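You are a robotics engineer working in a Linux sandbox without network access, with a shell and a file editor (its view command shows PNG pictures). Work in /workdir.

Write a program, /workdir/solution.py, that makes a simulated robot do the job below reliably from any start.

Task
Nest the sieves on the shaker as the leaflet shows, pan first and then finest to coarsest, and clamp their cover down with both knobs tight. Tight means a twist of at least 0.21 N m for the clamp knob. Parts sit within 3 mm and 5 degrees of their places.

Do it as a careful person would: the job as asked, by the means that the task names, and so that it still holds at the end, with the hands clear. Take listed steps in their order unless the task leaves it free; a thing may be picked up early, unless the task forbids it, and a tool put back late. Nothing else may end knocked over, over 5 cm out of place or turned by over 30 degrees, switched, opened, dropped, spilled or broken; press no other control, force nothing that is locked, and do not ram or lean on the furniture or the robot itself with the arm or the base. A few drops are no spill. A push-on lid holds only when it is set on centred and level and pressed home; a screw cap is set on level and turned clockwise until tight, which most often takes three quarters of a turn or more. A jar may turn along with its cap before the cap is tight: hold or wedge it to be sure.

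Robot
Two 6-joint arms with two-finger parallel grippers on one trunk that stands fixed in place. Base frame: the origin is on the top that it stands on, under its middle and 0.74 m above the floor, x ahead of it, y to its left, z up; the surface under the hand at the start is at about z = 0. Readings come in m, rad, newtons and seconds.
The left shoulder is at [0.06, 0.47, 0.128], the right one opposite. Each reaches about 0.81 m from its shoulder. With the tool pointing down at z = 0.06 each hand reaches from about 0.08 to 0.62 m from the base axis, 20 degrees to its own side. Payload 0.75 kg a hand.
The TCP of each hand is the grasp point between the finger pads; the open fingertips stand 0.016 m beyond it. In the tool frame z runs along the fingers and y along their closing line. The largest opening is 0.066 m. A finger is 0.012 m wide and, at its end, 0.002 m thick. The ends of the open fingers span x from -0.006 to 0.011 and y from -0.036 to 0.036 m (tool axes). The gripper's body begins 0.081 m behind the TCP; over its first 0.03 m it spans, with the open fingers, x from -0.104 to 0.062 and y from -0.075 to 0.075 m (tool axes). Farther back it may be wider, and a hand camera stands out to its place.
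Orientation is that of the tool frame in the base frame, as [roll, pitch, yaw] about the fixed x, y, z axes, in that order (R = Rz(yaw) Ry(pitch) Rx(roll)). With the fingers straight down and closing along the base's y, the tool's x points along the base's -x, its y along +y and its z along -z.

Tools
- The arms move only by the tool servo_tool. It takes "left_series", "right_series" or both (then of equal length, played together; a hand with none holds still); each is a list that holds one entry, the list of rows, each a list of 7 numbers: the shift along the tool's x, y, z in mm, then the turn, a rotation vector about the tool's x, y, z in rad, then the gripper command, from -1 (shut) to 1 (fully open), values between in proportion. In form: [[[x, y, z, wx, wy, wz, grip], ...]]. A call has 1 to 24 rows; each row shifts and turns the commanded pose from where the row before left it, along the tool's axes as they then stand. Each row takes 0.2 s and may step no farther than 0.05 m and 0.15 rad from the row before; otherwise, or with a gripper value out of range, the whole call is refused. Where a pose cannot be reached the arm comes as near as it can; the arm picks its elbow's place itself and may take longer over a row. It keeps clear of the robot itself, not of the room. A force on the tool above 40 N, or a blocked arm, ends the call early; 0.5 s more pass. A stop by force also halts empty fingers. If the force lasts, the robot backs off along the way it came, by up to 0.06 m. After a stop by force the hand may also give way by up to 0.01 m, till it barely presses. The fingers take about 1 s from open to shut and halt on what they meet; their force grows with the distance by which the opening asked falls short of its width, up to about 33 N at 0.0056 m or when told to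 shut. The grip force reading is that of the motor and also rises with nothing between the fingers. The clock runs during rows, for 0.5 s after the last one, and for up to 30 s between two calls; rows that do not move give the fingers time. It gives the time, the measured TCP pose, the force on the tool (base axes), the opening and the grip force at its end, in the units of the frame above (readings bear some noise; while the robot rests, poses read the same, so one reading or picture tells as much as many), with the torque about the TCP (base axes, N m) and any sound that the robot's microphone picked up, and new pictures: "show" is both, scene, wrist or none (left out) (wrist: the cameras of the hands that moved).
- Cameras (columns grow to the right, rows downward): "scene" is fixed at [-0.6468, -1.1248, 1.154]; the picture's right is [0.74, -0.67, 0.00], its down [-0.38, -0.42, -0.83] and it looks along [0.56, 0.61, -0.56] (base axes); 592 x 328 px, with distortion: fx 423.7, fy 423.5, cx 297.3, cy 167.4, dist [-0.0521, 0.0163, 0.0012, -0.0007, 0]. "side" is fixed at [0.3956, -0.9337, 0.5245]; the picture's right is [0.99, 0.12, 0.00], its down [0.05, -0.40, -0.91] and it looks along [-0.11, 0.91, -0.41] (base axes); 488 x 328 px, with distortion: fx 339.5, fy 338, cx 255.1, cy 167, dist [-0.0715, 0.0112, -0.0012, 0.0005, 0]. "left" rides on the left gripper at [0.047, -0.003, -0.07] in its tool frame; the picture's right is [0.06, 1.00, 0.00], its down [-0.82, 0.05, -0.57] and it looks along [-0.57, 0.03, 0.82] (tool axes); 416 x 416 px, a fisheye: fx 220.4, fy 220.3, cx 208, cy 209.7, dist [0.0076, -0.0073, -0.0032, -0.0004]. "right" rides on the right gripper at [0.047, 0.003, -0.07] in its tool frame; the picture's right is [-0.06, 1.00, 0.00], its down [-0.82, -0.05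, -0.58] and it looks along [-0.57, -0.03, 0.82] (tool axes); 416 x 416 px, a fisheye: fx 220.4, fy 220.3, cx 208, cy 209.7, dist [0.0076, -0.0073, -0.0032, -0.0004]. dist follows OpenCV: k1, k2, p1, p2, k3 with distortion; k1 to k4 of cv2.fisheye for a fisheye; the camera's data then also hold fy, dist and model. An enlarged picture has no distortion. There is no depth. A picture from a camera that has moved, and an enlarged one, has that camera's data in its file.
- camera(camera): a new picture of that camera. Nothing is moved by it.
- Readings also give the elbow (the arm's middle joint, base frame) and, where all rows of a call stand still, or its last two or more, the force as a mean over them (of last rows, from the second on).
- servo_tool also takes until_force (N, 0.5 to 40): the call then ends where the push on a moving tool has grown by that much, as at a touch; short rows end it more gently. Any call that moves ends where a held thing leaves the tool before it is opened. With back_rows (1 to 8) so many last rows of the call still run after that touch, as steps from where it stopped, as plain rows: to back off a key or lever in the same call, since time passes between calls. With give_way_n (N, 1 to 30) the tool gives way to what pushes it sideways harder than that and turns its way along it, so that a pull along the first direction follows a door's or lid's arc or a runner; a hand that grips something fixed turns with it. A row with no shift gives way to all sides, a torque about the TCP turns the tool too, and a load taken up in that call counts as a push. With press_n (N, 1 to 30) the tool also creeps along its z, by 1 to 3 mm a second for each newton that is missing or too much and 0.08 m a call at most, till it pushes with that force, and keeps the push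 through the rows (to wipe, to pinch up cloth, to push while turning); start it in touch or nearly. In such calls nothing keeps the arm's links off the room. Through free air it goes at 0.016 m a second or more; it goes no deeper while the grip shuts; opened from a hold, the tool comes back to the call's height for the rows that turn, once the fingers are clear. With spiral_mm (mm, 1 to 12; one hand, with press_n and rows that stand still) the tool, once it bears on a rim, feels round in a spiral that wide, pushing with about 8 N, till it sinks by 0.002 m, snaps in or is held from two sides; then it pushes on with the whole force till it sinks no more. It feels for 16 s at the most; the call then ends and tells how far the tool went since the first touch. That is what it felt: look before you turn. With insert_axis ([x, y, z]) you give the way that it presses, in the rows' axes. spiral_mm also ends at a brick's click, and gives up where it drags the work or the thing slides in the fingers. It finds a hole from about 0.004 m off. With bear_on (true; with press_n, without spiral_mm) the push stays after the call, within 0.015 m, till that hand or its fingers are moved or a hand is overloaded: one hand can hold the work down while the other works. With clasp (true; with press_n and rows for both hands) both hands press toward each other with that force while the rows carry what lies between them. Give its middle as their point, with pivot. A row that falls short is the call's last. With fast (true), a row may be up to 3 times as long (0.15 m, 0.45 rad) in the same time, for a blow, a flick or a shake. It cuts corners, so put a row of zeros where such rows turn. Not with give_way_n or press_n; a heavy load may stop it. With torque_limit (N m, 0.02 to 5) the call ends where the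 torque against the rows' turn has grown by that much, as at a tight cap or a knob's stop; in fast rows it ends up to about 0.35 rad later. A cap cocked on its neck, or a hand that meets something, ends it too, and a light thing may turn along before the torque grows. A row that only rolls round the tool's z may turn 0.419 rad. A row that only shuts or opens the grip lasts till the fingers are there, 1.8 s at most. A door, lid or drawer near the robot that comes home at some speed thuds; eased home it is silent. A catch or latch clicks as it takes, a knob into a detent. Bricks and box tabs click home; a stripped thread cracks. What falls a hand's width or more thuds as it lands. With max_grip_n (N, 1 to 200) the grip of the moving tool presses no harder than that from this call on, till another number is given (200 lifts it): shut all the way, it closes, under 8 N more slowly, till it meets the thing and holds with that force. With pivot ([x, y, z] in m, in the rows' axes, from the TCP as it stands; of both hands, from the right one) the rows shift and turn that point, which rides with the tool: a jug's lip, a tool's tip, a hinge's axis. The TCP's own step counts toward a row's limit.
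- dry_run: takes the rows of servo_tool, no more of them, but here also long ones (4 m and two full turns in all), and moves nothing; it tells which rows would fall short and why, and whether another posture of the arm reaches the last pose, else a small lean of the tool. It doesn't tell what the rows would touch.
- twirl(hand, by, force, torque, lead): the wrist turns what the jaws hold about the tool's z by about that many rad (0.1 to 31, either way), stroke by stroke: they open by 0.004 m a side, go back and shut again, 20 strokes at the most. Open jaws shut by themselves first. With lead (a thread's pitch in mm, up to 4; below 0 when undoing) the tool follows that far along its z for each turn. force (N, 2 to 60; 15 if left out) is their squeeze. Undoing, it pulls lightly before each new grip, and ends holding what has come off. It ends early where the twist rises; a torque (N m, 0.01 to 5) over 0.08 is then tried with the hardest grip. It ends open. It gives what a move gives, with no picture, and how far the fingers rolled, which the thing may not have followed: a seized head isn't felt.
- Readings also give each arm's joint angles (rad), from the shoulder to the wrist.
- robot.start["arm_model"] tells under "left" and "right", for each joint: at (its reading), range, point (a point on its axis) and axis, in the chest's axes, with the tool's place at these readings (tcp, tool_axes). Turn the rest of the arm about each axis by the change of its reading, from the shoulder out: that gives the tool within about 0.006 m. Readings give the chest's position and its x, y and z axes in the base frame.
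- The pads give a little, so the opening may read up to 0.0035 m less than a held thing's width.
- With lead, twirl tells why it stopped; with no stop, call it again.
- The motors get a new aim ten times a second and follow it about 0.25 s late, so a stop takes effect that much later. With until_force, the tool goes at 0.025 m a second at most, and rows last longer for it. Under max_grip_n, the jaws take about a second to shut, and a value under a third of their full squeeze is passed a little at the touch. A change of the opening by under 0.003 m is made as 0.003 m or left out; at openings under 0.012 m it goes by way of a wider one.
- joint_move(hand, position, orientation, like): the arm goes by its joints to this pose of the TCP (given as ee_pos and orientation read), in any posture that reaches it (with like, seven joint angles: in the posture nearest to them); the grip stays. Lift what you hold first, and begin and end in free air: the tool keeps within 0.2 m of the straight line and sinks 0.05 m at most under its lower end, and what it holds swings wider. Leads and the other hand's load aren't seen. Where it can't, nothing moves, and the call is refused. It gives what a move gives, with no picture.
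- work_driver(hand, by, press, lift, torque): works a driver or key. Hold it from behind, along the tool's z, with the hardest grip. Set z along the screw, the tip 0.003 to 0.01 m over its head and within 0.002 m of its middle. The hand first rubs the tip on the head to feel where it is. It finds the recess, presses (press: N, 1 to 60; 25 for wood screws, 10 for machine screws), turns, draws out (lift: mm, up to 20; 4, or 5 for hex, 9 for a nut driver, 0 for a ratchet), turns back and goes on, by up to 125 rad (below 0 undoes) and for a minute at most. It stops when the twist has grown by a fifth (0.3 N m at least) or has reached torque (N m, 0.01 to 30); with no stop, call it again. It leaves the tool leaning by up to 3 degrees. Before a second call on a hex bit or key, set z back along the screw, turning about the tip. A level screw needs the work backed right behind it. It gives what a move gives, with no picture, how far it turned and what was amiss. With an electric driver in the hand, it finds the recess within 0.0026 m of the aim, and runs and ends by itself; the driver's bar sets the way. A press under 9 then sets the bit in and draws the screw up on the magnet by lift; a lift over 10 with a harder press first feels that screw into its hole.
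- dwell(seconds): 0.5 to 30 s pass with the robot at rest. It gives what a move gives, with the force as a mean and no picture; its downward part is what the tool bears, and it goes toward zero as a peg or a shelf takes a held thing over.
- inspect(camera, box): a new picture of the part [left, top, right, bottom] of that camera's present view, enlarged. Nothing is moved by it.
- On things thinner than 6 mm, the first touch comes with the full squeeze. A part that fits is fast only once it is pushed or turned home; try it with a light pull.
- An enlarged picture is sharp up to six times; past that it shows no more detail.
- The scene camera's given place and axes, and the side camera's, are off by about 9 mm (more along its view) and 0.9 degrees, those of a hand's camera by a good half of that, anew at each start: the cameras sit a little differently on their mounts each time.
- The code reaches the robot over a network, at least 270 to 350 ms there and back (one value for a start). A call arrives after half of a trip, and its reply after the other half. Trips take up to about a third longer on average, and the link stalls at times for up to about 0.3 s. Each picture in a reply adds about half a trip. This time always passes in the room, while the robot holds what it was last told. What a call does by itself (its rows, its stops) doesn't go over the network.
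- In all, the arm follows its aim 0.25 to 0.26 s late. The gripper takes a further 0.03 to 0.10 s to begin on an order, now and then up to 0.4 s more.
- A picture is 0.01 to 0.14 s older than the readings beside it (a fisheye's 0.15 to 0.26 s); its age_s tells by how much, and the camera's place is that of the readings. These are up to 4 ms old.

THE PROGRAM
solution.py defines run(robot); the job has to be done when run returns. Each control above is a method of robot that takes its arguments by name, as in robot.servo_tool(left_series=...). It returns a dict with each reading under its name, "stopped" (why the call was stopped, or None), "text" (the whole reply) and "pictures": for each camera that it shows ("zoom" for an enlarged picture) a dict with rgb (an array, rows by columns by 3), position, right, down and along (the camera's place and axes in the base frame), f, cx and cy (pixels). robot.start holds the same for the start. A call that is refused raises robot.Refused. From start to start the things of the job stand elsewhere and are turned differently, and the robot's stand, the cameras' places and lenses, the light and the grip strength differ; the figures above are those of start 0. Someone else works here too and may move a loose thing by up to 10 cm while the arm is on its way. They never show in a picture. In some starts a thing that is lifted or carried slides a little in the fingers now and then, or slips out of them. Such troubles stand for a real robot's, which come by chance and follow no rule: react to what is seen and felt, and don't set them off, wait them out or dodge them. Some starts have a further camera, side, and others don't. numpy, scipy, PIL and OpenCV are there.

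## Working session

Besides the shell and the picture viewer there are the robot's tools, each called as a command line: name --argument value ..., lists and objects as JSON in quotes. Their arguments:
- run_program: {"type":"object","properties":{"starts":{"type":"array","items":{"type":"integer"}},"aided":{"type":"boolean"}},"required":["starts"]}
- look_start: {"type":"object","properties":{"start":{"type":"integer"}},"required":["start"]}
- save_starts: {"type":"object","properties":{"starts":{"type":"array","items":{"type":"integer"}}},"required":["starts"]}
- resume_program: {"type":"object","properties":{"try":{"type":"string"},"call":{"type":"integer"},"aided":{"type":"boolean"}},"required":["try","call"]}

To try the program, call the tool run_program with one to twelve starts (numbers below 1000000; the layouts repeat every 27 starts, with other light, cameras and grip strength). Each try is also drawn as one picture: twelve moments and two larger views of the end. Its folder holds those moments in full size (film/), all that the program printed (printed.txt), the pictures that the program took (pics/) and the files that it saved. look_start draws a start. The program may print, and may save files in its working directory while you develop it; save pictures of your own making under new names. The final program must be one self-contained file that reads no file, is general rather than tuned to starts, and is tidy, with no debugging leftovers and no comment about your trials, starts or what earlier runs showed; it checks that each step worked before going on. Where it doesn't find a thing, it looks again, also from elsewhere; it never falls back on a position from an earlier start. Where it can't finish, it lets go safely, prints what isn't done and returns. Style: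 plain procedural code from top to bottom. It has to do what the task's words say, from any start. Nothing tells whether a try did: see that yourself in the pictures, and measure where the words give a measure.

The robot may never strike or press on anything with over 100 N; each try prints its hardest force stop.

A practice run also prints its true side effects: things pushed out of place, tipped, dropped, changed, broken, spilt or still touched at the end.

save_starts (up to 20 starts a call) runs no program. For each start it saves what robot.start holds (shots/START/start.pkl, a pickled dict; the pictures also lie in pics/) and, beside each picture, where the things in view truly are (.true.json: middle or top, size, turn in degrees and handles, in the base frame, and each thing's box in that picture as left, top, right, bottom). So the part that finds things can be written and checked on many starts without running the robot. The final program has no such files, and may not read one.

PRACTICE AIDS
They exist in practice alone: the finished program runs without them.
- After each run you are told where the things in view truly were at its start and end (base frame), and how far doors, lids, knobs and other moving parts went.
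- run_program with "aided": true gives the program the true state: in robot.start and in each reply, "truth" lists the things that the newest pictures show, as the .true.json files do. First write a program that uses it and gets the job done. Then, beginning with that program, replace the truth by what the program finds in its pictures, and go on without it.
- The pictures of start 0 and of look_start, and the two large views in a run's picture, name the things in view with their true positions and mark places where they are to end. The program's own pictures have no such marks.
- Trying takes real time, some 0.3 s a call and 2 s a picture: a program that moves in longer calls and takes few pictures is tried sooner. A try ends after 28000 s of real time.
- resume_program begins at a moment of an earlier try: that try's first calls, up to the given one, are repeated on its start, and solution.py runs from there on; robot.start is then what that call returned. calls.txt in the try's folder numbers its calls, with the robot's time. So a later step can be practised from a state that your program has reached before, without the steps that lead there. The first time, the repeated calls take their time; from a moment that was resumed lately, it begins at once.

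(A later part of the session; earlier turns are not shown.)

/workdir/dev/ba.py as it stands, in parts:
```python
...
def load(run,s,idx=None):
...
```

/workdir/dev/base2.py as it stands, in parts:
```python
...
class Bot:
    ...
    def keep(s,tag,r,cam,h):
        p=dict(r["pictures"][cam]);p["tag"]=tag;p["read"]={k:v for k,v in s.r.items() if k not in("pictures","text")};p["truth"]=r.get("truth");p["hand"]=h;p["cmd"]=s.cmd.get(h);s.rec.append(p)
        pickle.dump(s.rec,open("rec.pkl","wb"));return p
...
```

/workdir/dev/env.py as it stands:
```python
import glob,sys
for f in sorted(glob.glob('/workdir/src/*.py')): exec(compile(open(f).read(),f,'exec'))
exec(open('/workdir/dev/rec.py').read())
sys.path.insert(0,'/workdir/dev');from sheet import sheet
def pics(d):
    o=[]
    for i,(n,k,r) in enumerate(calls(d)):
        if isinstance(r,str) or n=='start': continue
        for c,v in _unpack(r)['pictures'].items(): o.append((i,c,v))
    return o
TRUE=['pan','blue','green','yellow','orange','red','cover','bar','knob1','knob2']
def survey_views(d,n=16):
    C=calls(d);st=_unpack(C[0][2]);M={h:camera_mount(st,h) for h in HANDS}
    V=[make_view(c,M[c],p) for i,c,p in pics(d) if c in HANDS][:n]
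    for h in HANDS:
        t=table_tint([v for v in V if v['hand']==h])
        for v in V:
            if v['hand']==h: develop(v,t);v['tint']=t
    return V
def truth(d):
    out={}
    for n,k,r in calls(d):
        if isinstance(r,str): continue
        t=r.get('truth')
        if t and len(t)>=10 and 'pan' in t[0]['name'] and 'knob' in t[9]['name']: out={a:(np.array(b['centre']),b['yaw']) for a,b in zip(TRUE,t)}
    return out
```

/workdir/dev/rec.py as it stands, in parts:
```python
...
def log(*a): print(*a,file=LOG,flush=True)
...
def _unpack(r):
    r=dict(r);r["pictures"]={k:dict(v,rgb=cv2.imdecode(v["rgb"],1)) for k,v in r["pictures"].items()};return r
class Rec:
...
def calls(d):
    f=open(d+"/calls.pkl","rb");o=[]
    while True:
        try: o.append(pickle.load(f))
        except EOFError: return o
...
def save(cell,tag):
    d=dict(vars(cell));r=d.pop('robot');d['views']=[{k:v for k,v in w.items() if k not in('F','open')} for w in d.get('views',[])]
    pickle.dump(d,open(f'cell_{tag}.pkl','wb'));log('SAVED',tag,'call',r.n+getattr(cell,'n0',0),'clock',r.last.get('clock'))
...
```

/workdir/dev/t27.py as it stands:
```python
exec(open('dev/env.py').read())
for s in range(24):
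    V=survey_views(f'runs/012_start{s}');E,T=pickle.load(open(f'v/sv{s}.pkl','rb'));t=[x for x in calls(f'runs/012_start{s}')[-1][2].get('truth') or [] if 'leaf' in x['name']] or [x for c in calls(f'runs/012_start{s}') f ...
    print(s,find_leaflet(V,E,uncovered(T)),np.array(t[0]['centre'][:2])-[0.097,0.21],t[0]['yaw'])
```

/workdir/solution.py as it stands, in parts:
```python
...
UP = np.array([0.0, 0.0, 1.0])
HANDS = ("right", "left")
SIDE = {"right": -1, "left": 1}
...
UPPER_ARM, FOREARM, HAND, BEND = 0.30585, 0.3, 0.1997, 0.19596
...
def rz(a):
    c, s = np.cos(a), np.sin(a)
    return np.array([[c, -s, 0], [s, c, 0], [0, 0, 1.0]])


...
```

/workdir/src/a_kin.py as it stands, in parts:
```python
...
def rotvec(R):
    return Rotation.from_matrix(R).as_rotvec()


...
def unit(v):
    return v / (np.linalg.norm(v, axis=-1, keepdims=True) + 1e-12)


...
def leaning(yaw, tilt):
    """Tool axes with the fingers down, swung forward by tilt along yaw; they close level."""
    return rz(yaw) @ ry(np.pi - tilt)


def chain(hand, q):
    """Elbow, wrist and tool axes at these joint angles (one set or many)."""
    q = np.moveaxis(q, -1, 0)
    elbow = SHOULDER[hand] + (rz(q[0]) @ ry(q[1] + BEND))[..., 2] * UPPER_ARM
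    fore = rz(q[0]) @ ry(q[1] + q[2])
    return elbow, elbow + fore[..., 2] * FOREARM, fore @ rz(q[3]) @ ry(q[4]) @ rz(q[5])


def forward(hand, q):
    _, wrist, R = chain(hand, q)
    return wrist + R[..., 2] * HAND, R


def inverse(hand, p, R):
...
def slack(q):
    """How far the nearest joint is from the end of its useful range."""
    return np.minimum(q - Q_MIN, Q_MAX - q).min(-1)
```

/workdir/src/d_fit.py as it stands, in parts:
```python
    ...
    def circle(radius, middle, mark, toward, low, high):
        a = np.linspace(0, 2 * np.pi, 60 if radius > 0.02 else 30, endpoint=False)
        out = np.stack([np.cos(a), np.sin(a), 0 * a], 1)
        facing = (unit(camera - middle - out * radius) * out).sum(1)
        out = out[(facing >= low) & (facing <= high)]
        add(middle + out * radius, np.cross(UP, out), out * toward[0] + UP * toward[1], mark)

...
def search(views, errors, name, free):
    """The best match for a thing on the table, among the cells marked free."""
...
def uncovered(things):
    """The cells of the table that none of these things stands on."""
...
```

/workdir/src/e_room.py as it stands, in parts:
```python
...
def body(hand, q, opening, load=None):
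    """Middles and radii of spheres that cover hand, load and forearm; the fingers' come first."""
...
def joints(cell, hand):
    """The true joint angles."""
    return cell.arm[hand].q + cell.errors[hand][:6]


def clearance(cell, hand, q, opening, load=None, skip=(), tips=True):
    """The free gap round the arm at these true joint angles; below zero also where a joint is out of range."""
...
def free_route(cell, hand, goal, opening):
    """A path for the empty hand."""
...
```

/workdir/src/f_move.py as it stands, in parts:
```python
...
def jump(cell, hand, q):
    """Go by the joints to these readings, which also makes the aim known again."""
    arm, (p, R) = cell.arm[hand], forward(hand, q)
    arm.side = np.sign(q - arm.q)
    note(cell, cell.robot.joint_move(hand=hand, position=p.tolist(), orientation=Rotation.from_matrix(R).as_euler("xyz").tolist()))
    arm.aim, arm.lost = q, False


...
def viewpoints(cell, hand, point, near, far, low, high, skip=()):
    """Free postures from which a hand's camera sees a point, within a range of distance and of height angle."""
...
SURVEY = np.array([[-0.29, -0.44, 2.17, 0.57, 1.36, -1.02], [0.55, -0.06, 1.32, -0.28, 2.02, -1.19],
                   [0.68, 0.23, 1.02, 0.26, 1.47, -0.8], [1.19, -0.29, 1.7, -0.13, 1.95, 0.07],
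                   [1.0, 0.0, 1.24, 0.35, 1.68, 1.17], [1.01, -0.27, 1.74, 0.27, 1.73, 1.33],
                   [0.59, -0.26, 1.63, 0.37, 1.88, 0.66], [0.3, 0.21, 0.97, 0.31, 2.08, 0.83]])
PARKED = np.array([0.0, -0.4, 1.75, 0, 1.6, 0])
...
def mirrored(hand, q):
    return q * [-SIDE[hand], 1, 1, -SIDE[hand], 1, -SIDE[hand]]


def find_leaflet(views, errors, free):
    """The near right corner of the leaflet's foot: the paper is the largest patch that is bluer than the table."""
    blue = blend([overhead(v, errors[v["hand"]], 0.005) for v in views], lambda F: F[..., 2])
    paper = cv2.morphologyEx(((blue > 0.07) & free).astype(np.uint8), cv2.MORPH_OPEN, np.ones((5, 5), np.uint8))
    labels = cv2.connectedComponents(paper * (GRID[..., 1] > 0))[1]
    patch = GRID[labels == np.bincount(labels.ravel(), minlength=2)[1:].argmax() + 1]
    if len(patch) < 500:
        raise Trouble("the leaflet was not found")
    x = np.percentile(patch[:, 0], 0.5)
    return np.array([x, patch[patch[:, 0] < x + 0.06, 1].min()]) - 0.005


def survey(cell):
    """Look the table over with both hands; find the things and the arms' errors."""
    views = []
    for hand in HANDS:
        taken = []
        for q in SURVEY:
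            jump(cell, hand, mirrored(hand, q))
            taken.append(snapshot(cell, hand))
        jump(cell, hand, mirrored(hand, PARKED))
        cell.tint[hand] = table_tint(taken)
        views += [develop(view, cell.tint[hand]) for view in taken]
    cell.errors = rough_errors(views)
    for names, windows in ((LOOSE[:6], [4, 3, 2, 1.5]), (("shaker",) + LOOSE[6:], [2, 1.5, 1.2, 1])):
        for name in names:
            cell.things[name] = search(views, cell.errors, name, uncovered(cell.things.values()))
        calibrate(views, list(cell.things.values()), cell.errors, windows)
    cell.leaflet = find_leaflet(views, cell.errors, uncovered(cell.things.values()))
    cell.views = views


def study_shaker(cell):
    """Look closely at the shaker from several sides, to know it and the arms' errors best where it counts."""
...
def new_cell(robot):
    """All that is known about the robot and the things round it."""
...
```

```bash
cd /workdir && python - <<'E'
s=open('src/f_move.py').read()
s=s.replace('''def find_leaflet(views, errors, free):''','''def find_leaflet(views, errors, things):''')
s=s.replace('''    paper = cv2.morphologyEx(((blue > 0.07) & free).astype(np.uint8), cv2.MORPH_OPEN, np.ones((5, 5), np.uint8))
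    labels = cv2.connectedComponents(paper * (GRID[..., 1] > 0))[1]
''','''    beyond = GRID - things["shaker"]["p"]
    paper = (blue > 0.07) & uncovered(things.values()) & (beyond[..., 0] > 0) & (np.abs(beyond[..., 1] - 0.3) < 0.3)
    labels = cv2.connectedComponents(cv2.morphologyEx(paper.astype(np.uint8), cv2.MORPH_OPEN, np.ones((5, 5), np.uint8)))[1]
''')
s=s.replace("find_leaflet(views, cell.errors, uncovered(cell.things.values()))","find_leaflet(views, cell.errors, cell.things)")
open('src/f_move.py','w').write(s)
E
sed -i 's/find_leaflet(V,E,uncovered(T))/find_leaflet(V,E,{t["name"]:t for t in T})/; s/range(24)/(0,13,17)/' dev/t27.py; python dev/t27.py
cat > dev/e20.py <<'E'
def run(robot):
    robot=Rec(robot);cell=new_cell(robot);t=time.time()
    survey(cell);log('survey',time.time()-t,cell.errors,cell.things['shaker']['p']);save(cell,'survey')
    study_shaker(cell);log('study',time.time()-t,cell.errors,cell.things['shaker']['p']);save(cell,'study')
E
cat > b.sh <<'E'
#!/bin/bash
cd /workdir; cat src/*.py dev/rec.py dev/$1.py > solution.py; python -m py_compile solution.py
E
chmod +x b.sh; ./b.sh e20
cat > dev/t28.py <<'E'
exec(open('dev/env.py').read())
class Fake:
    pass
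for s in (0,13,17):
    V=survey_views(f'runs/012_start{s}');E,T=pickle.load(open(f'v/sv{s}.pkl','rb'))
    r=Fake();r.start=_unpack(calls(f'runs/012_start{s}')[0][2]);cell=new_cell(r);cell.errors=E;cell.things={t['name']:t for t in T};cell.leaflet=find_leaflet(V,E,cell.things)
    for h in HANDS: cell.arm[h].q=mirrored(h,PARKED)
    for h in HANDS:
        print(s,h,'park',clearance(cell,h,joints(cell,h),OPEN),clearance(cell,h,mirrored(h,SURVEY)+E[h][:6],OPEN))
        t=time.time();q,pl=viewpoints(cell,h,cell.things['shaker']['p']+0.13*UP,0.17,0.26,0.1,1.2,skip=['shaker']);print(len(q),time.time()-t)
        for k in range(3):
            t=time.time();L=free_route(cell,h,q[k],OPEN);print('  ',[len(l) for l in L],round(time.time()-t,2))
E
python dev/t28.py
```

```text
0 [0.583 0.145] [0.582 0.15 ] -90.0
13 [0.46  0.112] [0.464 0.129] -89.0
17 [0.514 0.25 ] [0.526 0.26 ] -91.0
0 right park 0.1724378680227795 [0.1266 0.1761 0.1107 0.1567 0.1416 0.1642 0.1782 0.159 ]
313 0.08651041984558105
   [92] 0.12
   [63] 0.1
   [92, 23] 0.12
0 left park 0.13584589762361746 [0.1174 0.176  0.0769 0.1425 0.1471 0.15   0.1582 0.1589]
498 0.09384489059448242
   [36, 57] 0.1
   [56] 0.09
   [80] 0.1
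13 right park 0.17246251387295825 [0.1163 0.1728 0.0763 0.1563 0.144  0.1436 0.152  0.159 ]
681 0.14546728134155273
   [115] 0.09
   [59] 0.08
   [75, 28] 0.11
13 left park 0.035524128976054864 [0.0146 0.0869 0.1171 0.0385 0.1152 0.046  0.0543 0.1009]
261 0.08866405487060547
   [60] 0.09
   [69] 0.09
   [54, 58] 0.14
17 right park 0.17268025164097994 [0.1131 0.1759 0.1425 0.1564 0.1413 0.1583 0.1699 0.1588]
226 0.04851245880126953
   [100] 0.1
   [64] 0.1
   [93, 23] 0.13
17 left park 0.17266734301237358 [0.1155 0.1759 0.0827 0.1528 0.146  0.1581 0.171  0.1308]
626 0.11093902587890625
   [50, 41] 0.1
   [54] 0.08
   [42, 44] 0.09
```

run_program --starts '[0]' --aided true

```text
start 0: the program crashed; ended at 118 s after 62 calls; force stops 0; side effects: none; picture: runs/014_start0/film.png
truly, at the start (base frame, m): catch pan middle [0.436, -0.324, 0.015], turned 111.0 degrees; nesting sieve middle [0.24, 0.456, 0.015], turned 79.0 degrees; nesting sieve middle [0.224, -0.197, 0.015], turned 163.0 degrees; nesting sieve middle [0.428, 0.247, 0.015], turned -105.0 degrees; nesting sieve middle [0.233, -0.393, 0.015], turned 3.0 degrees; nesting sieve middle [0.201, 0.254, 0.015], turned -22.0 degrees; nest cover middle [0.467, 0.433, 0.015], turned -65.0 degrees; clamp bar middle [0.21, 0.064, 0.006], turned 113.0 degrees; clamp knob middle [0.635, -0.11, 0.011], turned -145.0 degrees; clamp knob middle [0.39, -0.17, 0.011], turned 71.0 degrees
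truly, at the end (base frame, m): catch pan middle [0.436, -0.324, 0.015], turned 111.0 degrees; nesting sieve middle [0.24, 0.456, 0.015], turned 79.0 degrees; nesting sieve middle [0.224, -0.197, 0.015], turned 163.0 degrees; nesting sieve middle [0.428, 0.247, 0.015], turned -105.0 degrees; nesting sieve middle [0.233, -0.393, 0.015], turned 3.0 degrees; nesting sieve middle [0.201, 0.254, 0.015], turned -22.0 degrees; nest cover middle [0.467, 0.433, 0.015], turned -65.0 degrees; clamp bar middle [0.21, 0.064, 0.006], turned 113.0 degrees; clamp knob middle [0.635, -0.11, 0.011], turned -145.0 degrees; clamp knob middle [0.39, -0.17, 0.011], turned 71.0 degrees; leaflet middle [0.679, 0.36, 0.133], turned -90.0 degrees
Traceback (most recent call last):
  File "solution.py", line 914, in run
    study_shaker(cell);log('study',time.time()-t,cell.errors,cell.things['shaker']['p']);save(cell,'study')
    ~~~~~~~~~~~~^^^^^^
  File "solution.py", line 839, in study_shaker
    travel(cell, hand, q[k])
    ~~~~~~^^^^^^^^^^^^^^^^^^
  File "solution.py", line 748, in travel
    raise Trouble("the arm was stopped on its way")
<run_path>.Trouble: the arm was stopped on its way
```

```bash
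cd /workdir && d=$(ls -d runs/0* | grep -v 012_ | tail -1); echo $d; cat $d/log.txt; tail -4 $d/calls.txt | cut -c1-200; cat $d/printed.txt | tail
```

```text
runs/014_start0
survey 96.73949074745178 {'right': array([-0.0141, -0.0021, -0.0015,  0.0604, -0.0692,  0.0301,  0.0002, -0.0053,  0.0031, -0.0045, -0.0075,  0.0015]), 'left': array([ 0.0038,  0.0017,  0.0003,  0.0213, -0.0322,  0.0045, -0.0044,  0.0049,  0.0018,  0.0064, -0.0008, -0.0003])} [ 0.4452  0.0437 -0.    ]
SAVED survey call 50 clock 62.1
59 109.2 s camera
60 109.7 s inspect
61 115.9 s servo_tool
62 117.4 s servo_tool
  File "solution.py", line 914, in run
    study_shaker(cell);log('study',time.time()-t,cell.errors,cell.things['shaker']['p']);save(cell,'study')
    ~~~~~~~~~~~~^^^^^^
  File "solution.py", line 839, in study_shaker
    travel(cell, hand, q[k])
    ~~~~~~^^^^^^^^^^^^^^^^^^
  File "solution.py", line 748, in travel
    raise Trouble("the arm was stopped on its way")
<run_path>.Trouble: the arm was stopped on its way
```

```bash
cd /workdir && cat > dev/sh.py <<'E'
# show calls: dir first last
exec(open('/workdir/dev/env.py').read())
C=calls(sys.argv[1]);a=int(sys.argv[2]);b=int(sys.argv[3]) if len(sys.argv)>3 else len(C)
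for i in range(a if a>=0 else len(C)+a,b):
    n,k,r=C[i]
    if isinstance(r,str): print(i,n,'REFUSED',r);continue
    h=k.get('hand') or ('left' if 'left_series' in k else 'right')
    rows=k.get(h+'_series',[[]])[0]
    std=('ee_pos','orientation','force','wrist_torque','gripper_width','grasp_force','joint angles','elbow','mean force')
    ex={a:v for a,v in r.items() if not any(a==x+'_'+y for x in HANDS for y in std) and a not in('pictures','truth','clock','chest position','chest axes') and v is not None}
    print(i,n,h,len(rows),{a:v for a,v in k.items() if 'series' not in a and a not in('position','orientation','hand')},r.get('clock'),*[r.get(h+'_'+y) for y in('ee_pos','force','wrist_torque','gripper_width','grasp_force')],ex)
E
python dev/sh.py runs/014_start0 -6; python - <<'E'
exec(open('/workdir/dev/env.py').read())
C=calls('/workdir/runs/014_start0');print(C[-1][2]['right_joint angles'],C[-2][2]['right_joint angles']);print(np.array(C[-1][1]['right_series'][0]))
E
```

```text
57 servo_tool right 6 {} 107.5 [0.3342, -0.0335, 0.1745] [1.0, 0.6, 4.1] [0.13, 0.15, -0.06] 0.066 0.0 {"right joints allow a turn about the tool's z of": [5.76, -0.175]}
58 dwell right 0 {'seconds': 0.5} 108.8 [0.334, -0.0335, 0.1736] [0.6, 0.6, 1.9] [0.1, -0.06, -0.13] 0.066 0.0 {}
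59 camera right 0 {'camera': 'right'} None None None None None None {'taken': ''}
60 inspect right 0 {'camera': 'right', 'box': [95, 17, 225, 147]} None None None None None None {'1.71 times; it has an f, cx and cy of its own': ''}
61 servo_tool right 24 {} 115.9 [0.3416, -0.0171, 0.1905] [-0.7, -8.3, 2.5] [-0.14, 0.0, 0.22] 0.066 0.0 {"right joints allow a turn about the tool's z of": [3.491, -2.443]}
62 servo_tool right 24 {} 117.4 [0.3419, -0.0157, 0.1914] [-0.9, -7.8, 1.9] [-0.11, 0.04, 0.17] 0.066 0.1 {'right hand out of reach, approached as far as the arm can': "row 3 (row 3: the arm would meet the robot's body; short by 0.001 m and 0.07 rad)", "right joints allow a turn about the tool's z of": [3.316, -2.618]}
[1.335, 0.374, 0.0, 1.868, -1.915, 1.108, -0.326] [1.33, 0.361, 0.0, 1.887, -1.934, 1.089, -0.545]
[[ 0.3974 -0.5725  0.2363 -0.0052  0.0043  0.0982  1.    ]
 [ 0.3243 -0.5979  0.2175 -0.0048  0.0048  0.0982  1.    ]
 [ 0.2504 -0.6145  0.1988 -0.0044  0.0052  0.0982  1.    ]
 [ 0.1765 -0.6224  0.18   -0.0039  0.0055  0.0982  1.    ]
 [ 0.1037 -0.6219  0.1611 -0.0034  0.0058  0.0982  1.    ]
 [ 0.033  -0.6133  0.1423 -0.0029  0.0061  0.0982  1.    ]
 [-0.0349 -0.5969  0.1234 -0.0024  0.0063  0.0981  1.    ]
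 [-0.099  -0.5733  0.1044 -0.0018  0.0065  0.0981  1.    ]
 [-0.1587 -0.543   0.0855 -0.0012  0.0066  0.0981  1.    ]
 [-0.2132 -0.5068  0.0665 -0.0007  0.0067  0.0981  1.    ]
 [-0.2621 -0.4653  0.0476 -0.0001  0.0068  0.0981  1.    ]
 [-0.3047 -0.4193  0.0286  0.0005  0.0067  0.0981  1.    ]
 [-0.3408 -0.3697  0.0096  0.0011  0.0067  0.0981  1.    ]
 [-0.37   -0.3172 -0.0093  0.0017  0.0065  0.0981  1.    ]
 [-0.3922 -0.2629 -0.0283  0.0022  0.0064  0.0981  1.    ]
 [-0.4073 -0.2074 -0.0473  0.0028  0.0062  0.0981  1.    ]
 [-0.4153 -0.1518 -0.0662  0.0033  0.0059  0.0981  1.    ]
 [-0.4163 -0.0969 -0.0851  0.0038  0.0056  0.0981  1.    ]
 [-0.4106 -0.0434 -0.104   0.0043  0.0052  0.0981  1.    ]
 [-0.3985  0.0078 -0.1229  0.0047  0.0048  0.0981  1.    ]
 [-0.3804  0.056  -0.1417  0.0051  0.0044  0.0981  1.    ]
 [-0.3568  0.1006 -0.1605  0.0055  0.004   0.0981  1.    ]
 [-0.3282  0.1408 -0.1793  0.0058  0.0035  0.0981  1.    ]
 [-0.2954  0.1763 -0.198   0.0061  0.0029  0.0981  1.    ]]
```

```bash
cd /workdir && python - <<'E'
exec(open('/workdir/dev/env.py').read())
q=np.array([1.335, 0.374, 1.868, -1.915, 1.108, -0.30])
m,r=body('right',q,0.066)
for a,b in zip(m,r): print(a.round(3),b,round(np.hypot(*a[:2])-b,3))
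print(forward('right',q))
C=calls('/workdir/runs/014_start0');print([k for k in C[0][2]]); print(C[-1][2]['left_joint angles'])
E
ls runs/014_start0/film runs/014_start0/pics | head -50
```

```text
[ 0.361 -0.043  0.174] 0.007 0.357
[ 0.351 -0.049  0.173] 0.009 0.345
[ 0.337 -0.057  0.172] 0.013 0.329
[ 0.317 -0.07   0.17 ] 0.018 0.307
[ 0.295 -0.081  0.167] 0.022 0.283
[0.343 0.015 0.21 ] 0.007 0.336
[0.331 0.014 0.212] 0.009 0.322
[0.315 0.012 0.214] 0.013 0.303
[0.292 0.009 0.218] 0.018 0.274
[0.267 0.006 0.22 ] 0.022 0.245
[ 0.23  -0.004  0.223] 0.03 0.2
[ 0.237 -0.027  0.209] 0.03 0.209
[ 0.245 -0.05   0.195] 0.03 0.22
[ 0.252 -0.073  0.181] 0.03 0.232
[ 0.259 -0.095  0.167] 0.03 0.246
[ 0.278 -0.065  0.237] 0.022 0.264
[ 0.254 -0.063  0.221] 0.02 0.241
[ 0.229 -0.031  0.156] 0.035 0.196
[ 0.227 -0.013  0.126] 0.028 0.199
[ 0.188 -0.037  0.145] 0.035 0.157
[ 0.2   -0.065  0.197] 0.038 0.173
[ 0.153 -0.081  0.199] 0.042 0.131
[ 0.099 -0.31   0.386] 0.055 0.27
[ 0.11  -0.264  0.348] 0.045 0.241
[ 0.121 -0.218  0.311] 0.045 0.204
[ 0.131 -0.172  0.274] 0.045 0.172
[ 0.142 -0.127  0.236] 0.045 0.146
(array([ 0.3421, -0.0161,  0.1907]), array([[ 0.1984,  0.2616,  0.9446],
       [-0.4661, -0.8226,  0.3257],
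       [ 0.8622, -0.5049, -0.0412]]))
['stopped', 'clock', 'left_ee_pos', 'left_orientation', 'left_force', 'left_wrist_torque', 'left_gripper_width', 'left_grasp_force', 'left_joint angles', 'left_elbow', 'right_ee_pos', 'right_orientation', 'right_force', 'right_wrist_torque', 'right_gripper_width', 'right_grasp_force', 'right_joint angles', 'right_elbow', 'chest position', 'chest axes', 'truth', 'pictures', 'arm_model']
[0.002, -0.393, 0.0, 1.759, 0.0, 1.602, 0.003]
runs/014_start0/film:
00_0s.png
01_6s.png
02_17s.png
03_22s.png
04_33s.png
05_38s.png
06_49s.png
07_55s.png
08_91s.png
09_100s.png
10_116s.png
11_118s.png

runs/014_start0/pics:
000_left.json
000_left.png
000_right.json
000_right.png
000_scene.json
000_scene.png
000_side.json
000_side.png
003_right.json
003_right.png
007_right.json
007_right.png
010_right.json
010_right.png
014_right.json
014_right.png
018_right.json
018_right.png
021_right.json
021_right.png
025_right.json
025_right.png
029_right.json
029_right.png
034_left.json
034_left.png
038_left.json
038_left.png
041_left.json
041_left.png
045_left.json
045_left.png
049_left.json
049_left.png
052_left.json
```

View /workdir/runs/014_start0/film.png

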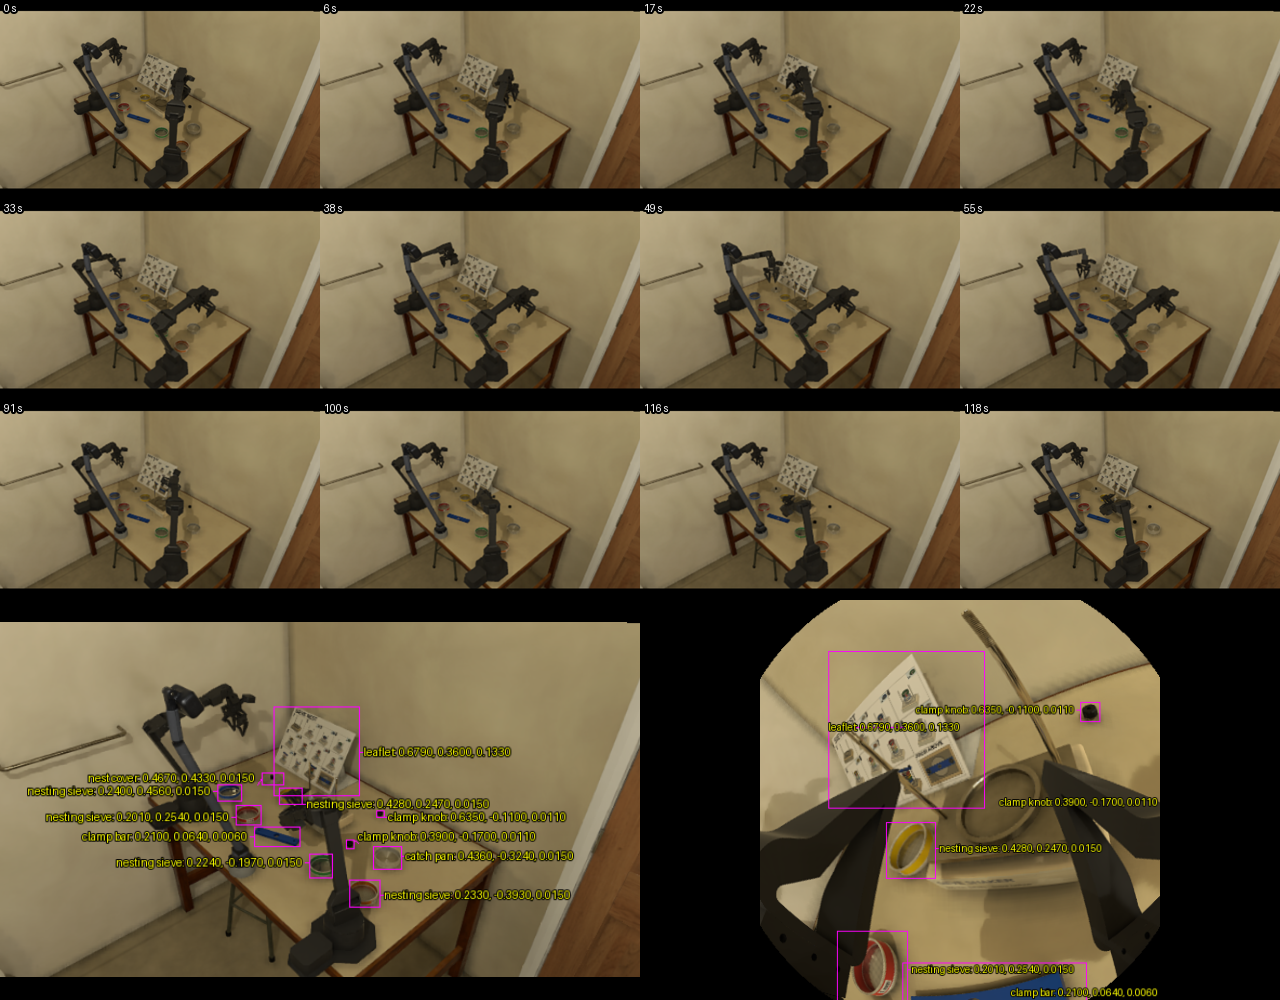

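```bash
cd /workdir && cat > dev/e21.py <<'E'
def probe(robot,hand,cur,poses):
    rows=[];p0,R0=cur
    for p,R in poses:
        rows.append([*(R0.T@(p-p0)*1000).tolist(),*rotvec(R0.T@R).tolist(),1]);p0,R0=p,R
    r=robot.dry_run(**{hand+'_series':[rows]})
    return str(r.get(hand+' hand would fall short'))[:110]
def run(robot):
    robot=Rec(robot);cell=new_cell(robot);h='right'
    q=np.array([1.0,-0.1,1.6,0,1.6,0]);jump(cell,h,q);cur=forward(h,q)
    for z in (0.03,0.1,0.2,0.3):
        for az in (-90,-45,0):
            d=np.array([np.cos(np.radians(az)),np.sin(np.radians(az)),0]);R=leaning(1.2,0.1 if z<0.25 else 0.5)
            log('down',z,az,probe(robot,h,cur,[(d*(0.28-0.01*k)+z*UP,R) for k in range(24)]))
    q=np.array([1.335,0.374,1.868,-1.915,1.108,-1.0]);p,R=forward(h,q)
    for dp in ([0,0,0],[0.03,0,0],[0.06,0,0],[0,0,0.05],[0,0,0.1],[0,-0.05,0],[0.1,-0.1,0]):
        log('roll',dp,probe(robot,h,cur,[(p+dp,R@rz(0.1*k)) for k in range(24)]))
    for q4 in (1.2,1.5,1.8,2.1):
        for sg in (1,-1):
            log('self',q4,sg,probe(robot,h,cur,[forward(h,np.array([0.5,-0.1,1.4,0,q4,sg*0.125*k])) for k in range(24)]))
E
./b.sh e21; cat > l.sh <<'E'
#!/bin/bash
cd /workdir; n=$(ls -d runs/[0-9]* | tail -1 | cut -c6-8); for d in $(ls -dv runs/${n}_*); do echo "== $d"; grep -v "${2:-^\$}" $d/log.txt | tail -${1:-60} | cut -c1-330; tail -3 $d/printed.txt; done
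E
chmod +x l.sh
```

```text
(no output)
```

run_program --starts '[0]' --aided true

```text
start 0: the program ran to its end; ended at 11 s after 28 calls; force stops 0; side effects: none; picture: runs/015_start0/film.png
truly, at the start (base frame, m): catch pan middle [0.436, -0.324, 0.015], turned 111.0 degrees; nesting sieve middle [0.24, 0.456, 0.015], turned 79.0 degrees; nesting sieve middle [0.224, -0.197, 0.015], turned 163.0 degrees; nesting sieve middle [0.428, 0.247, 0.015], turned -105.0 degrees; nesting sieve middle [0.233, -0.393, 0.015], turned 3.0 degrees; nesting sieve middle [0.201, 0.254, 0.015], turned -22.0 degrees; nest cover middle [0.467, 0.433, 0.015], turned -65.0 degrees; clamp bar middle [0.21, 0.064, 0.006], turned 113.0 degrees; clamp knob middle [0.635, -0.11, 0.011], turned -145.0 degrees; clamp knob middle [0.39, -0.17, 0.011], turned 71.0 degrees
truly, at the end (base frame, m): catch pan middle [0.436, -0.324, 0.015], turned 111.0 degrees; nesting sieve middle [0.24, 0.456, 0.015], turned 79.0 degrees; nesting sieve middle [0.224, -0.197, 0.015], turned 163.0 degrees; nesting sieve middle [0.428, 0.247, 0.015], turned -105.0 degrees; nesting sieve middle [0.233, -0.393, 0.015], turned 3.0 degrees; nesting sieve middle [0.201, 0.254, 0.015], turned -22.0 degrees; nest cover middle [0.467, 0.433, 0.015], turned -65.0 degrees; clamp bar middle [0.21, 0.064, 0.006], turned 113.0 degrees; clamp knob middle [0.635, -0.11, 0.011], turned -145.0 degrees; clamp knob middle [0.39, -0.17, 0.011], turned 71.0 degrees
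```

```bash
cd /workdir && ./l.sh
```

```text
== runs/015_start0
down 0.03 -90 row 1, 2, 3, 4, 5, 6, 7, 8, 9, 10, 11, 12, 13, 14, 15, 16, 17, 18, 19, 20, 21, 22, 23, 24 (row 1: the arm woul
down 0.03 -45 row 10, 11, 12, 13, 14, 15, 16, 17, 18, 19, 20, 21, 22, 23, 24 (row 10: the arm would meet the robot's body; s
down 0.03 0 row 12, 13, 14, 15, 16, 17, 18, 19, 20, 21, 22, 23, 24 (row 12: the arm would meet the robot's body; short by 
down 0.1 -90 row 1, 2, 3, 4, 5, 6, 7, 8, 9, 10, 11, 12, 13, 14, 15, 16, 17, 18, 19, 20, 21, 22, 23, 24 (row 1: the arm woul
down 0.1 -45 row 10, 11, 12, 13, 14, 15, 16, 17, 18, 19, 20, 21, 22, 23, 24 (row 10: the arm would meet the robot's body; s
down 0.1 0 row 12, 13, 14, 15, 16, 17, 18, 19, 20, 21, 22, 23, 24 (row 12: the arm would meet the robot's body; short by 
down 0.2 -90 row 1, 2, 3, 4, 5, 6, 7, 8, 9, 10, 11, 12, 13, 14, 15, 16, 17, 18, 19, 20, 21, 22, 23, 24 (row 1: the arm woul
down 0.2 -45 row 10, 11, 12, 13, 14, 15, 16, 17, 18, 19, 20, 21, 22, 23, 24 (row 10: the arm would meet the robot's body; s
down 0.2 0 row 13, 14, 15, 16, 17, 18, 19, 20, 21, 22, 23, 24 (row 13: the arm would meet the robot's body; short by 0.01
down 0.3 -90 row 1, 2, 3, 4, 5, 6, 7, 8, 9, 10, 11, 12, 13, 14, 15, 16, 17, 18, 19, 20, 21, 22, 23, 24 (row 1: the arm woul
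down 0.3 -45 row 9, 10, 11, 12, 13, 14, 15, 16, 17, 18, 19, 20, 21, 22, 23, 24 (row 9: the arm would meet the robot's body;
down 0.3 0 row 11, 12, 13, 14, 15, 16, 17, 18, 19, 20, 21, 22, 23, 24 (row 11: the arm would meet the robot's body; short
roll [0, 0, 0] row 1, 2, 3, 4, 5, 6, 7, 8, 9, 10, 11, 12, 13, 14, 15, 16, 17, 18, 19, 20, 21, 22, 23, 24 (row 1: the arm woul
roll [0.03, 0, 0] row 1, 2, 3, 4, 5, 6, 7, 8, 9, 10, 11, 12, 13, 14, 15, 16, 17, 18, 19, 20, 21 (row 1: the arm would meet the r
roll [0.06, 0, 0] None
roll [0, 0, 0.05] row 1, 2, 3, 4, 5, 6, 7, 8, 9, 10, 11, 12, 13, 14, 15, 16, 17, 18, 19, 20, 21, 22, 23, 24 (row 1: the arm woul
roll [0, 0, 0.1] row 1, 2, 3, 4, 5, 6, 7, 8, 9, 10, 11, 12, 13, 14, 15, 16, 17, 18, 19, 20, 21, 22, 23, 24 (row 1: the arm woul
roll [0, -0.05, 0] row 1, 2, 3, 4, 5, 6, 7, 8, 9, 10, 11, 12, 13, 14, 15, 16, 17, 18, 19, 20, 21, 22, 23, 24 (row 1: the arm woul
roll [0.1, -0.1, 0] None
self 1.2 1 None
self 1.2 -1 None
self 1.5 1 None
self 1.5 -1 None
self 1.8 1 None
self 1.8 -1 None
self 2.1 1 None
self 2.1 -1 None
```

```bash
cd /workdir && python - <<'E'
exec(open('/workdir/dev/env.py').read())
C=calls('/workdir/runs/015_start0')
for i in (2,3,4,14,15): print({k:v for k,v in C[i][2].items() if k not in('pictures','truth')})
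E
cat > dev/e21.py <<'E'
import re
def probe(robot,hand,cur,poses):
    rows=[];p0,R0=cur
    for p,R in poses:
        rows.append([*(R0.T@(p-p0)*1000).tolist(),*rotvec(R0.T@R).tolist(),1]);p0,R0=p,R
    r=robot.dry_run(**{hand+'_series':[rows]})
    return r.get(hand+' hand would fall short')
def run(robot):
    robot=Rec(robot);cell=new_cell(robot);rng=np.random.default_rng(0);out=[]
    for h in HANDS:
        q=mirrored(h,np.array([0.6,-0.1,1.8,0,1.4,0]));jump(cell,h,q);cur=forward(h,q);n=0
        while n<(260 if h=='right' else 60):
            p=np.array([rng.uniform(-0.05,0.15),SIDE[h]*rng.uniform(-0.1,0.35),rng.uniform(0.02,0.3)]);R=leaning(rng.uniform(-np.pi,np.pi),rng.uniform(-0.7,0.7))
            d=unit(np.array([1,rng.normal(0,0.5)+0.3*SIDE[h],0]));P=p+np.outer(np.linspace(0.23,0,24),d);Q=inverse(h,P,R)
            if slack(Q).min()<0 or np.abs(np.diff(Q,axis=0)).max()>0.2 or abs(Q[0,5])>2.2: continue
            n+=1;t=probe(robot,h,cur,[(x,R) for x in P]);out.append((h,Q,t))
        jump(cell,h,mirrored(h,PARKED))
    pickle.dump(out,open('probe.pkl','wb'))
E
./b.sh e21
```

```text
{'stopped': None, 'right hand would fall short': "row 1, 2, 3, 4, 5, 6, 7, 8, 9, 10, 11, 12, 13, 14, 15, 16, 17, 18, 19, 20, 21, 22, 23, 24 (row 1: the arm would meet the robot's body; short by 0.168 m and 0.105 rad; no clear posture reaches the last pose from here)"}
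{'stopped': None, 'right hand would fall short': "row 10, 11, 12, 13, 14, 15, 16, 17, 18, 19, 20, 21, 22, 23, 24 (row 10: the arm would meet the robot's body; short by 0.009 m and 0.0 rad; no clear posture reaches the last pose from here)"}
{'stopped': None, 'right hand would fall short': "row 12, 13, 14, 15, 16, 17, 18, 19, 20, 21, 22, 23, 24 (row 12: the arm would meet the robot's body; short by 0.004 m and 0.0 rad; no clear posture reaches the last pose from here)"}
{'stopped': None, 'right hand would fall short': "row 1, 2, 3, 4, 5, 6, 7, 8, 9, 10, 11, 12, 13, 14, 15, 16, 17, 18, 19, 20, 21, 22, 23, 24 (row 1: the arm would meet the robot's body; short by 0.12 m and 1.606 rad; another posture of the arm reaches the last pose)"}
{'stopped': None, 'right hand would fall short': "row 1, 2, 3, 4, 5, 6, 7, 8, 9, 10, 11, 12, 13, 14, 15, 16, 17, 18, 19, 20, 21 (row 1: the arm would meet the robot's body; short by 0.112 m and 1.414 rad; another posture of the arm reaches the last pose)"}
```

run_program --starts '[0]' --aided true

```text
start 0: the program ran to its end; ended at 113 s after 324 calls; force stops 0; side effects: none; picture: runs/016_start0/film.png
truly, at the start (base frame, m): catch pan middle [0.436, -0.324, 0.015], turned 111.0 degrees; nesting sieve middle [0.24, 0.456, 0.015], turned 79.0 degrees; nesting sieve middle [0.224, -0.197, 0.015], turned 163.0 degrees; nesting sieve middle [0.428, 0.247, 0.015], turned -105.0 degrees; nesting sieve middle [0.233, -0.393, 0.015], turned 3.0 degrees; nesting sieve middle [0.201, 0.254, 0.015], turned -22.0 degrees; nest cover middle [0.467, 0.433, 0.015], turned -65.0 degrees; clamp bar middle [0.21, 0.064, 0.006], turned 113.0 degrees; clamp knob middle [0.635, -0.11, 0.011], turned -145.0 degrees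; clamp knob middle [0.39, -0.17, 0.011], turned 71.0 degrees
truly, at the end (base frame, m): catch pan middle [0.436, -0.324, 0.015], turned 111.0 degrees; nesting sieve middle [0.24, 0.456, 0.015], turned 79.0 degrees; nesting sieve middle [0.224, -0.197, 0.015], turned 163.0 degrees; nesting sieve middle [0.428, 0.247, 0.015], turned -105.0 degrees; nesting sieve middle [0.233, -0.393, 0.015], turned 3.0 degrees; nesting sieve middle [0.201, 0.254, 0.015], turned -22.0 degrees; nest cover middle [0.467, 0.433, 0.015], turned -65.0 degrees; clamp bar middle [0.21, 0.064, 0.006], turned 113.0 degrees; clamp knob middle [0.635, -0.11, 0.011], turned -145.0 degrees; clamp knob middle [0.39, -0.17, 0.011], turned 71.0 degrees; leaflet middle [0.679, 0.36, 0.133], turned -90.0 degrees
```

```bash
cd /workdir && cat > dev/t29.py <<'E'
exec(open('/workdir/dev/env.py').read())
import re
O=pickle.load(open('runs/016_start0/probe.pkl','rb'));B=[];OK=[]
for h,Q,t in O:
    if t is None: OK+=[(h,q) for q in Q[::3]];continue
    k=int(re.match(r'row (\d+)',t).group(1))-1
    if k>0 and 'body' in t: B.append((h,(Q[k]+Q[k-1])/2));OK+=[(h,q) for q in Q[:k:3]]
print(len(O),len(B),len(OK),set(re.search(r'\(row \d+: ([^;]*)',t).group(1) for h,Q,t in O if t))
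pickle.dump((B,OK),open('v/keep.pkl','wb'))
im=np.zeros((800,1500,3),np.uint8)+255
def put(x,y,o,c,r=2): cv2.circle(im,(int(o+250-y*600),int(300-x*600)),r,c,-1)
def put2(x,z,o,c,r=2): cv2.circle(im,(int(o+100+x*900),int(780-z*600)),r,c,-1)
for L,c,r in((OK,(200,200,200),1),(B,(0,0,255),2)):
    for h,q in L:
        e,w,R=chain(h,q);p=w+R[:,2]*HAND;m,rr=body(h,q,0.066);k=(np.hypot(m[:,0],m[:,1])-rr).argmin()
        for o,x in((0,w),(500,p),(1000,m[k])): put(x[0],x[1],o,c,r);put2(np.hypot(x[0],x[1]),x[2],o,c,r)
for o in(0,500,1000):
    for x in np.arange(-0.1,0.41,0.1):
        for y in np.arange(-0.4,0.41,0.1): put(x,y,o,(255,0,0) if abs(x)<1e-6 or abs(y)<1e-6 else (0,160,0),2)
        for z in np.arange(0,0.51,0.1): put2(x,z,o,(255,0,0) if abs(x)<1e-6 else (0,160,0),2)
cv2.imwrite('v/a.png',im)
E
python dev/t29.py
```

```text
320 253 1542 {"the arm would meet the robot's body", 'joint 6 at its end (1 is at the shoulder)'}
```

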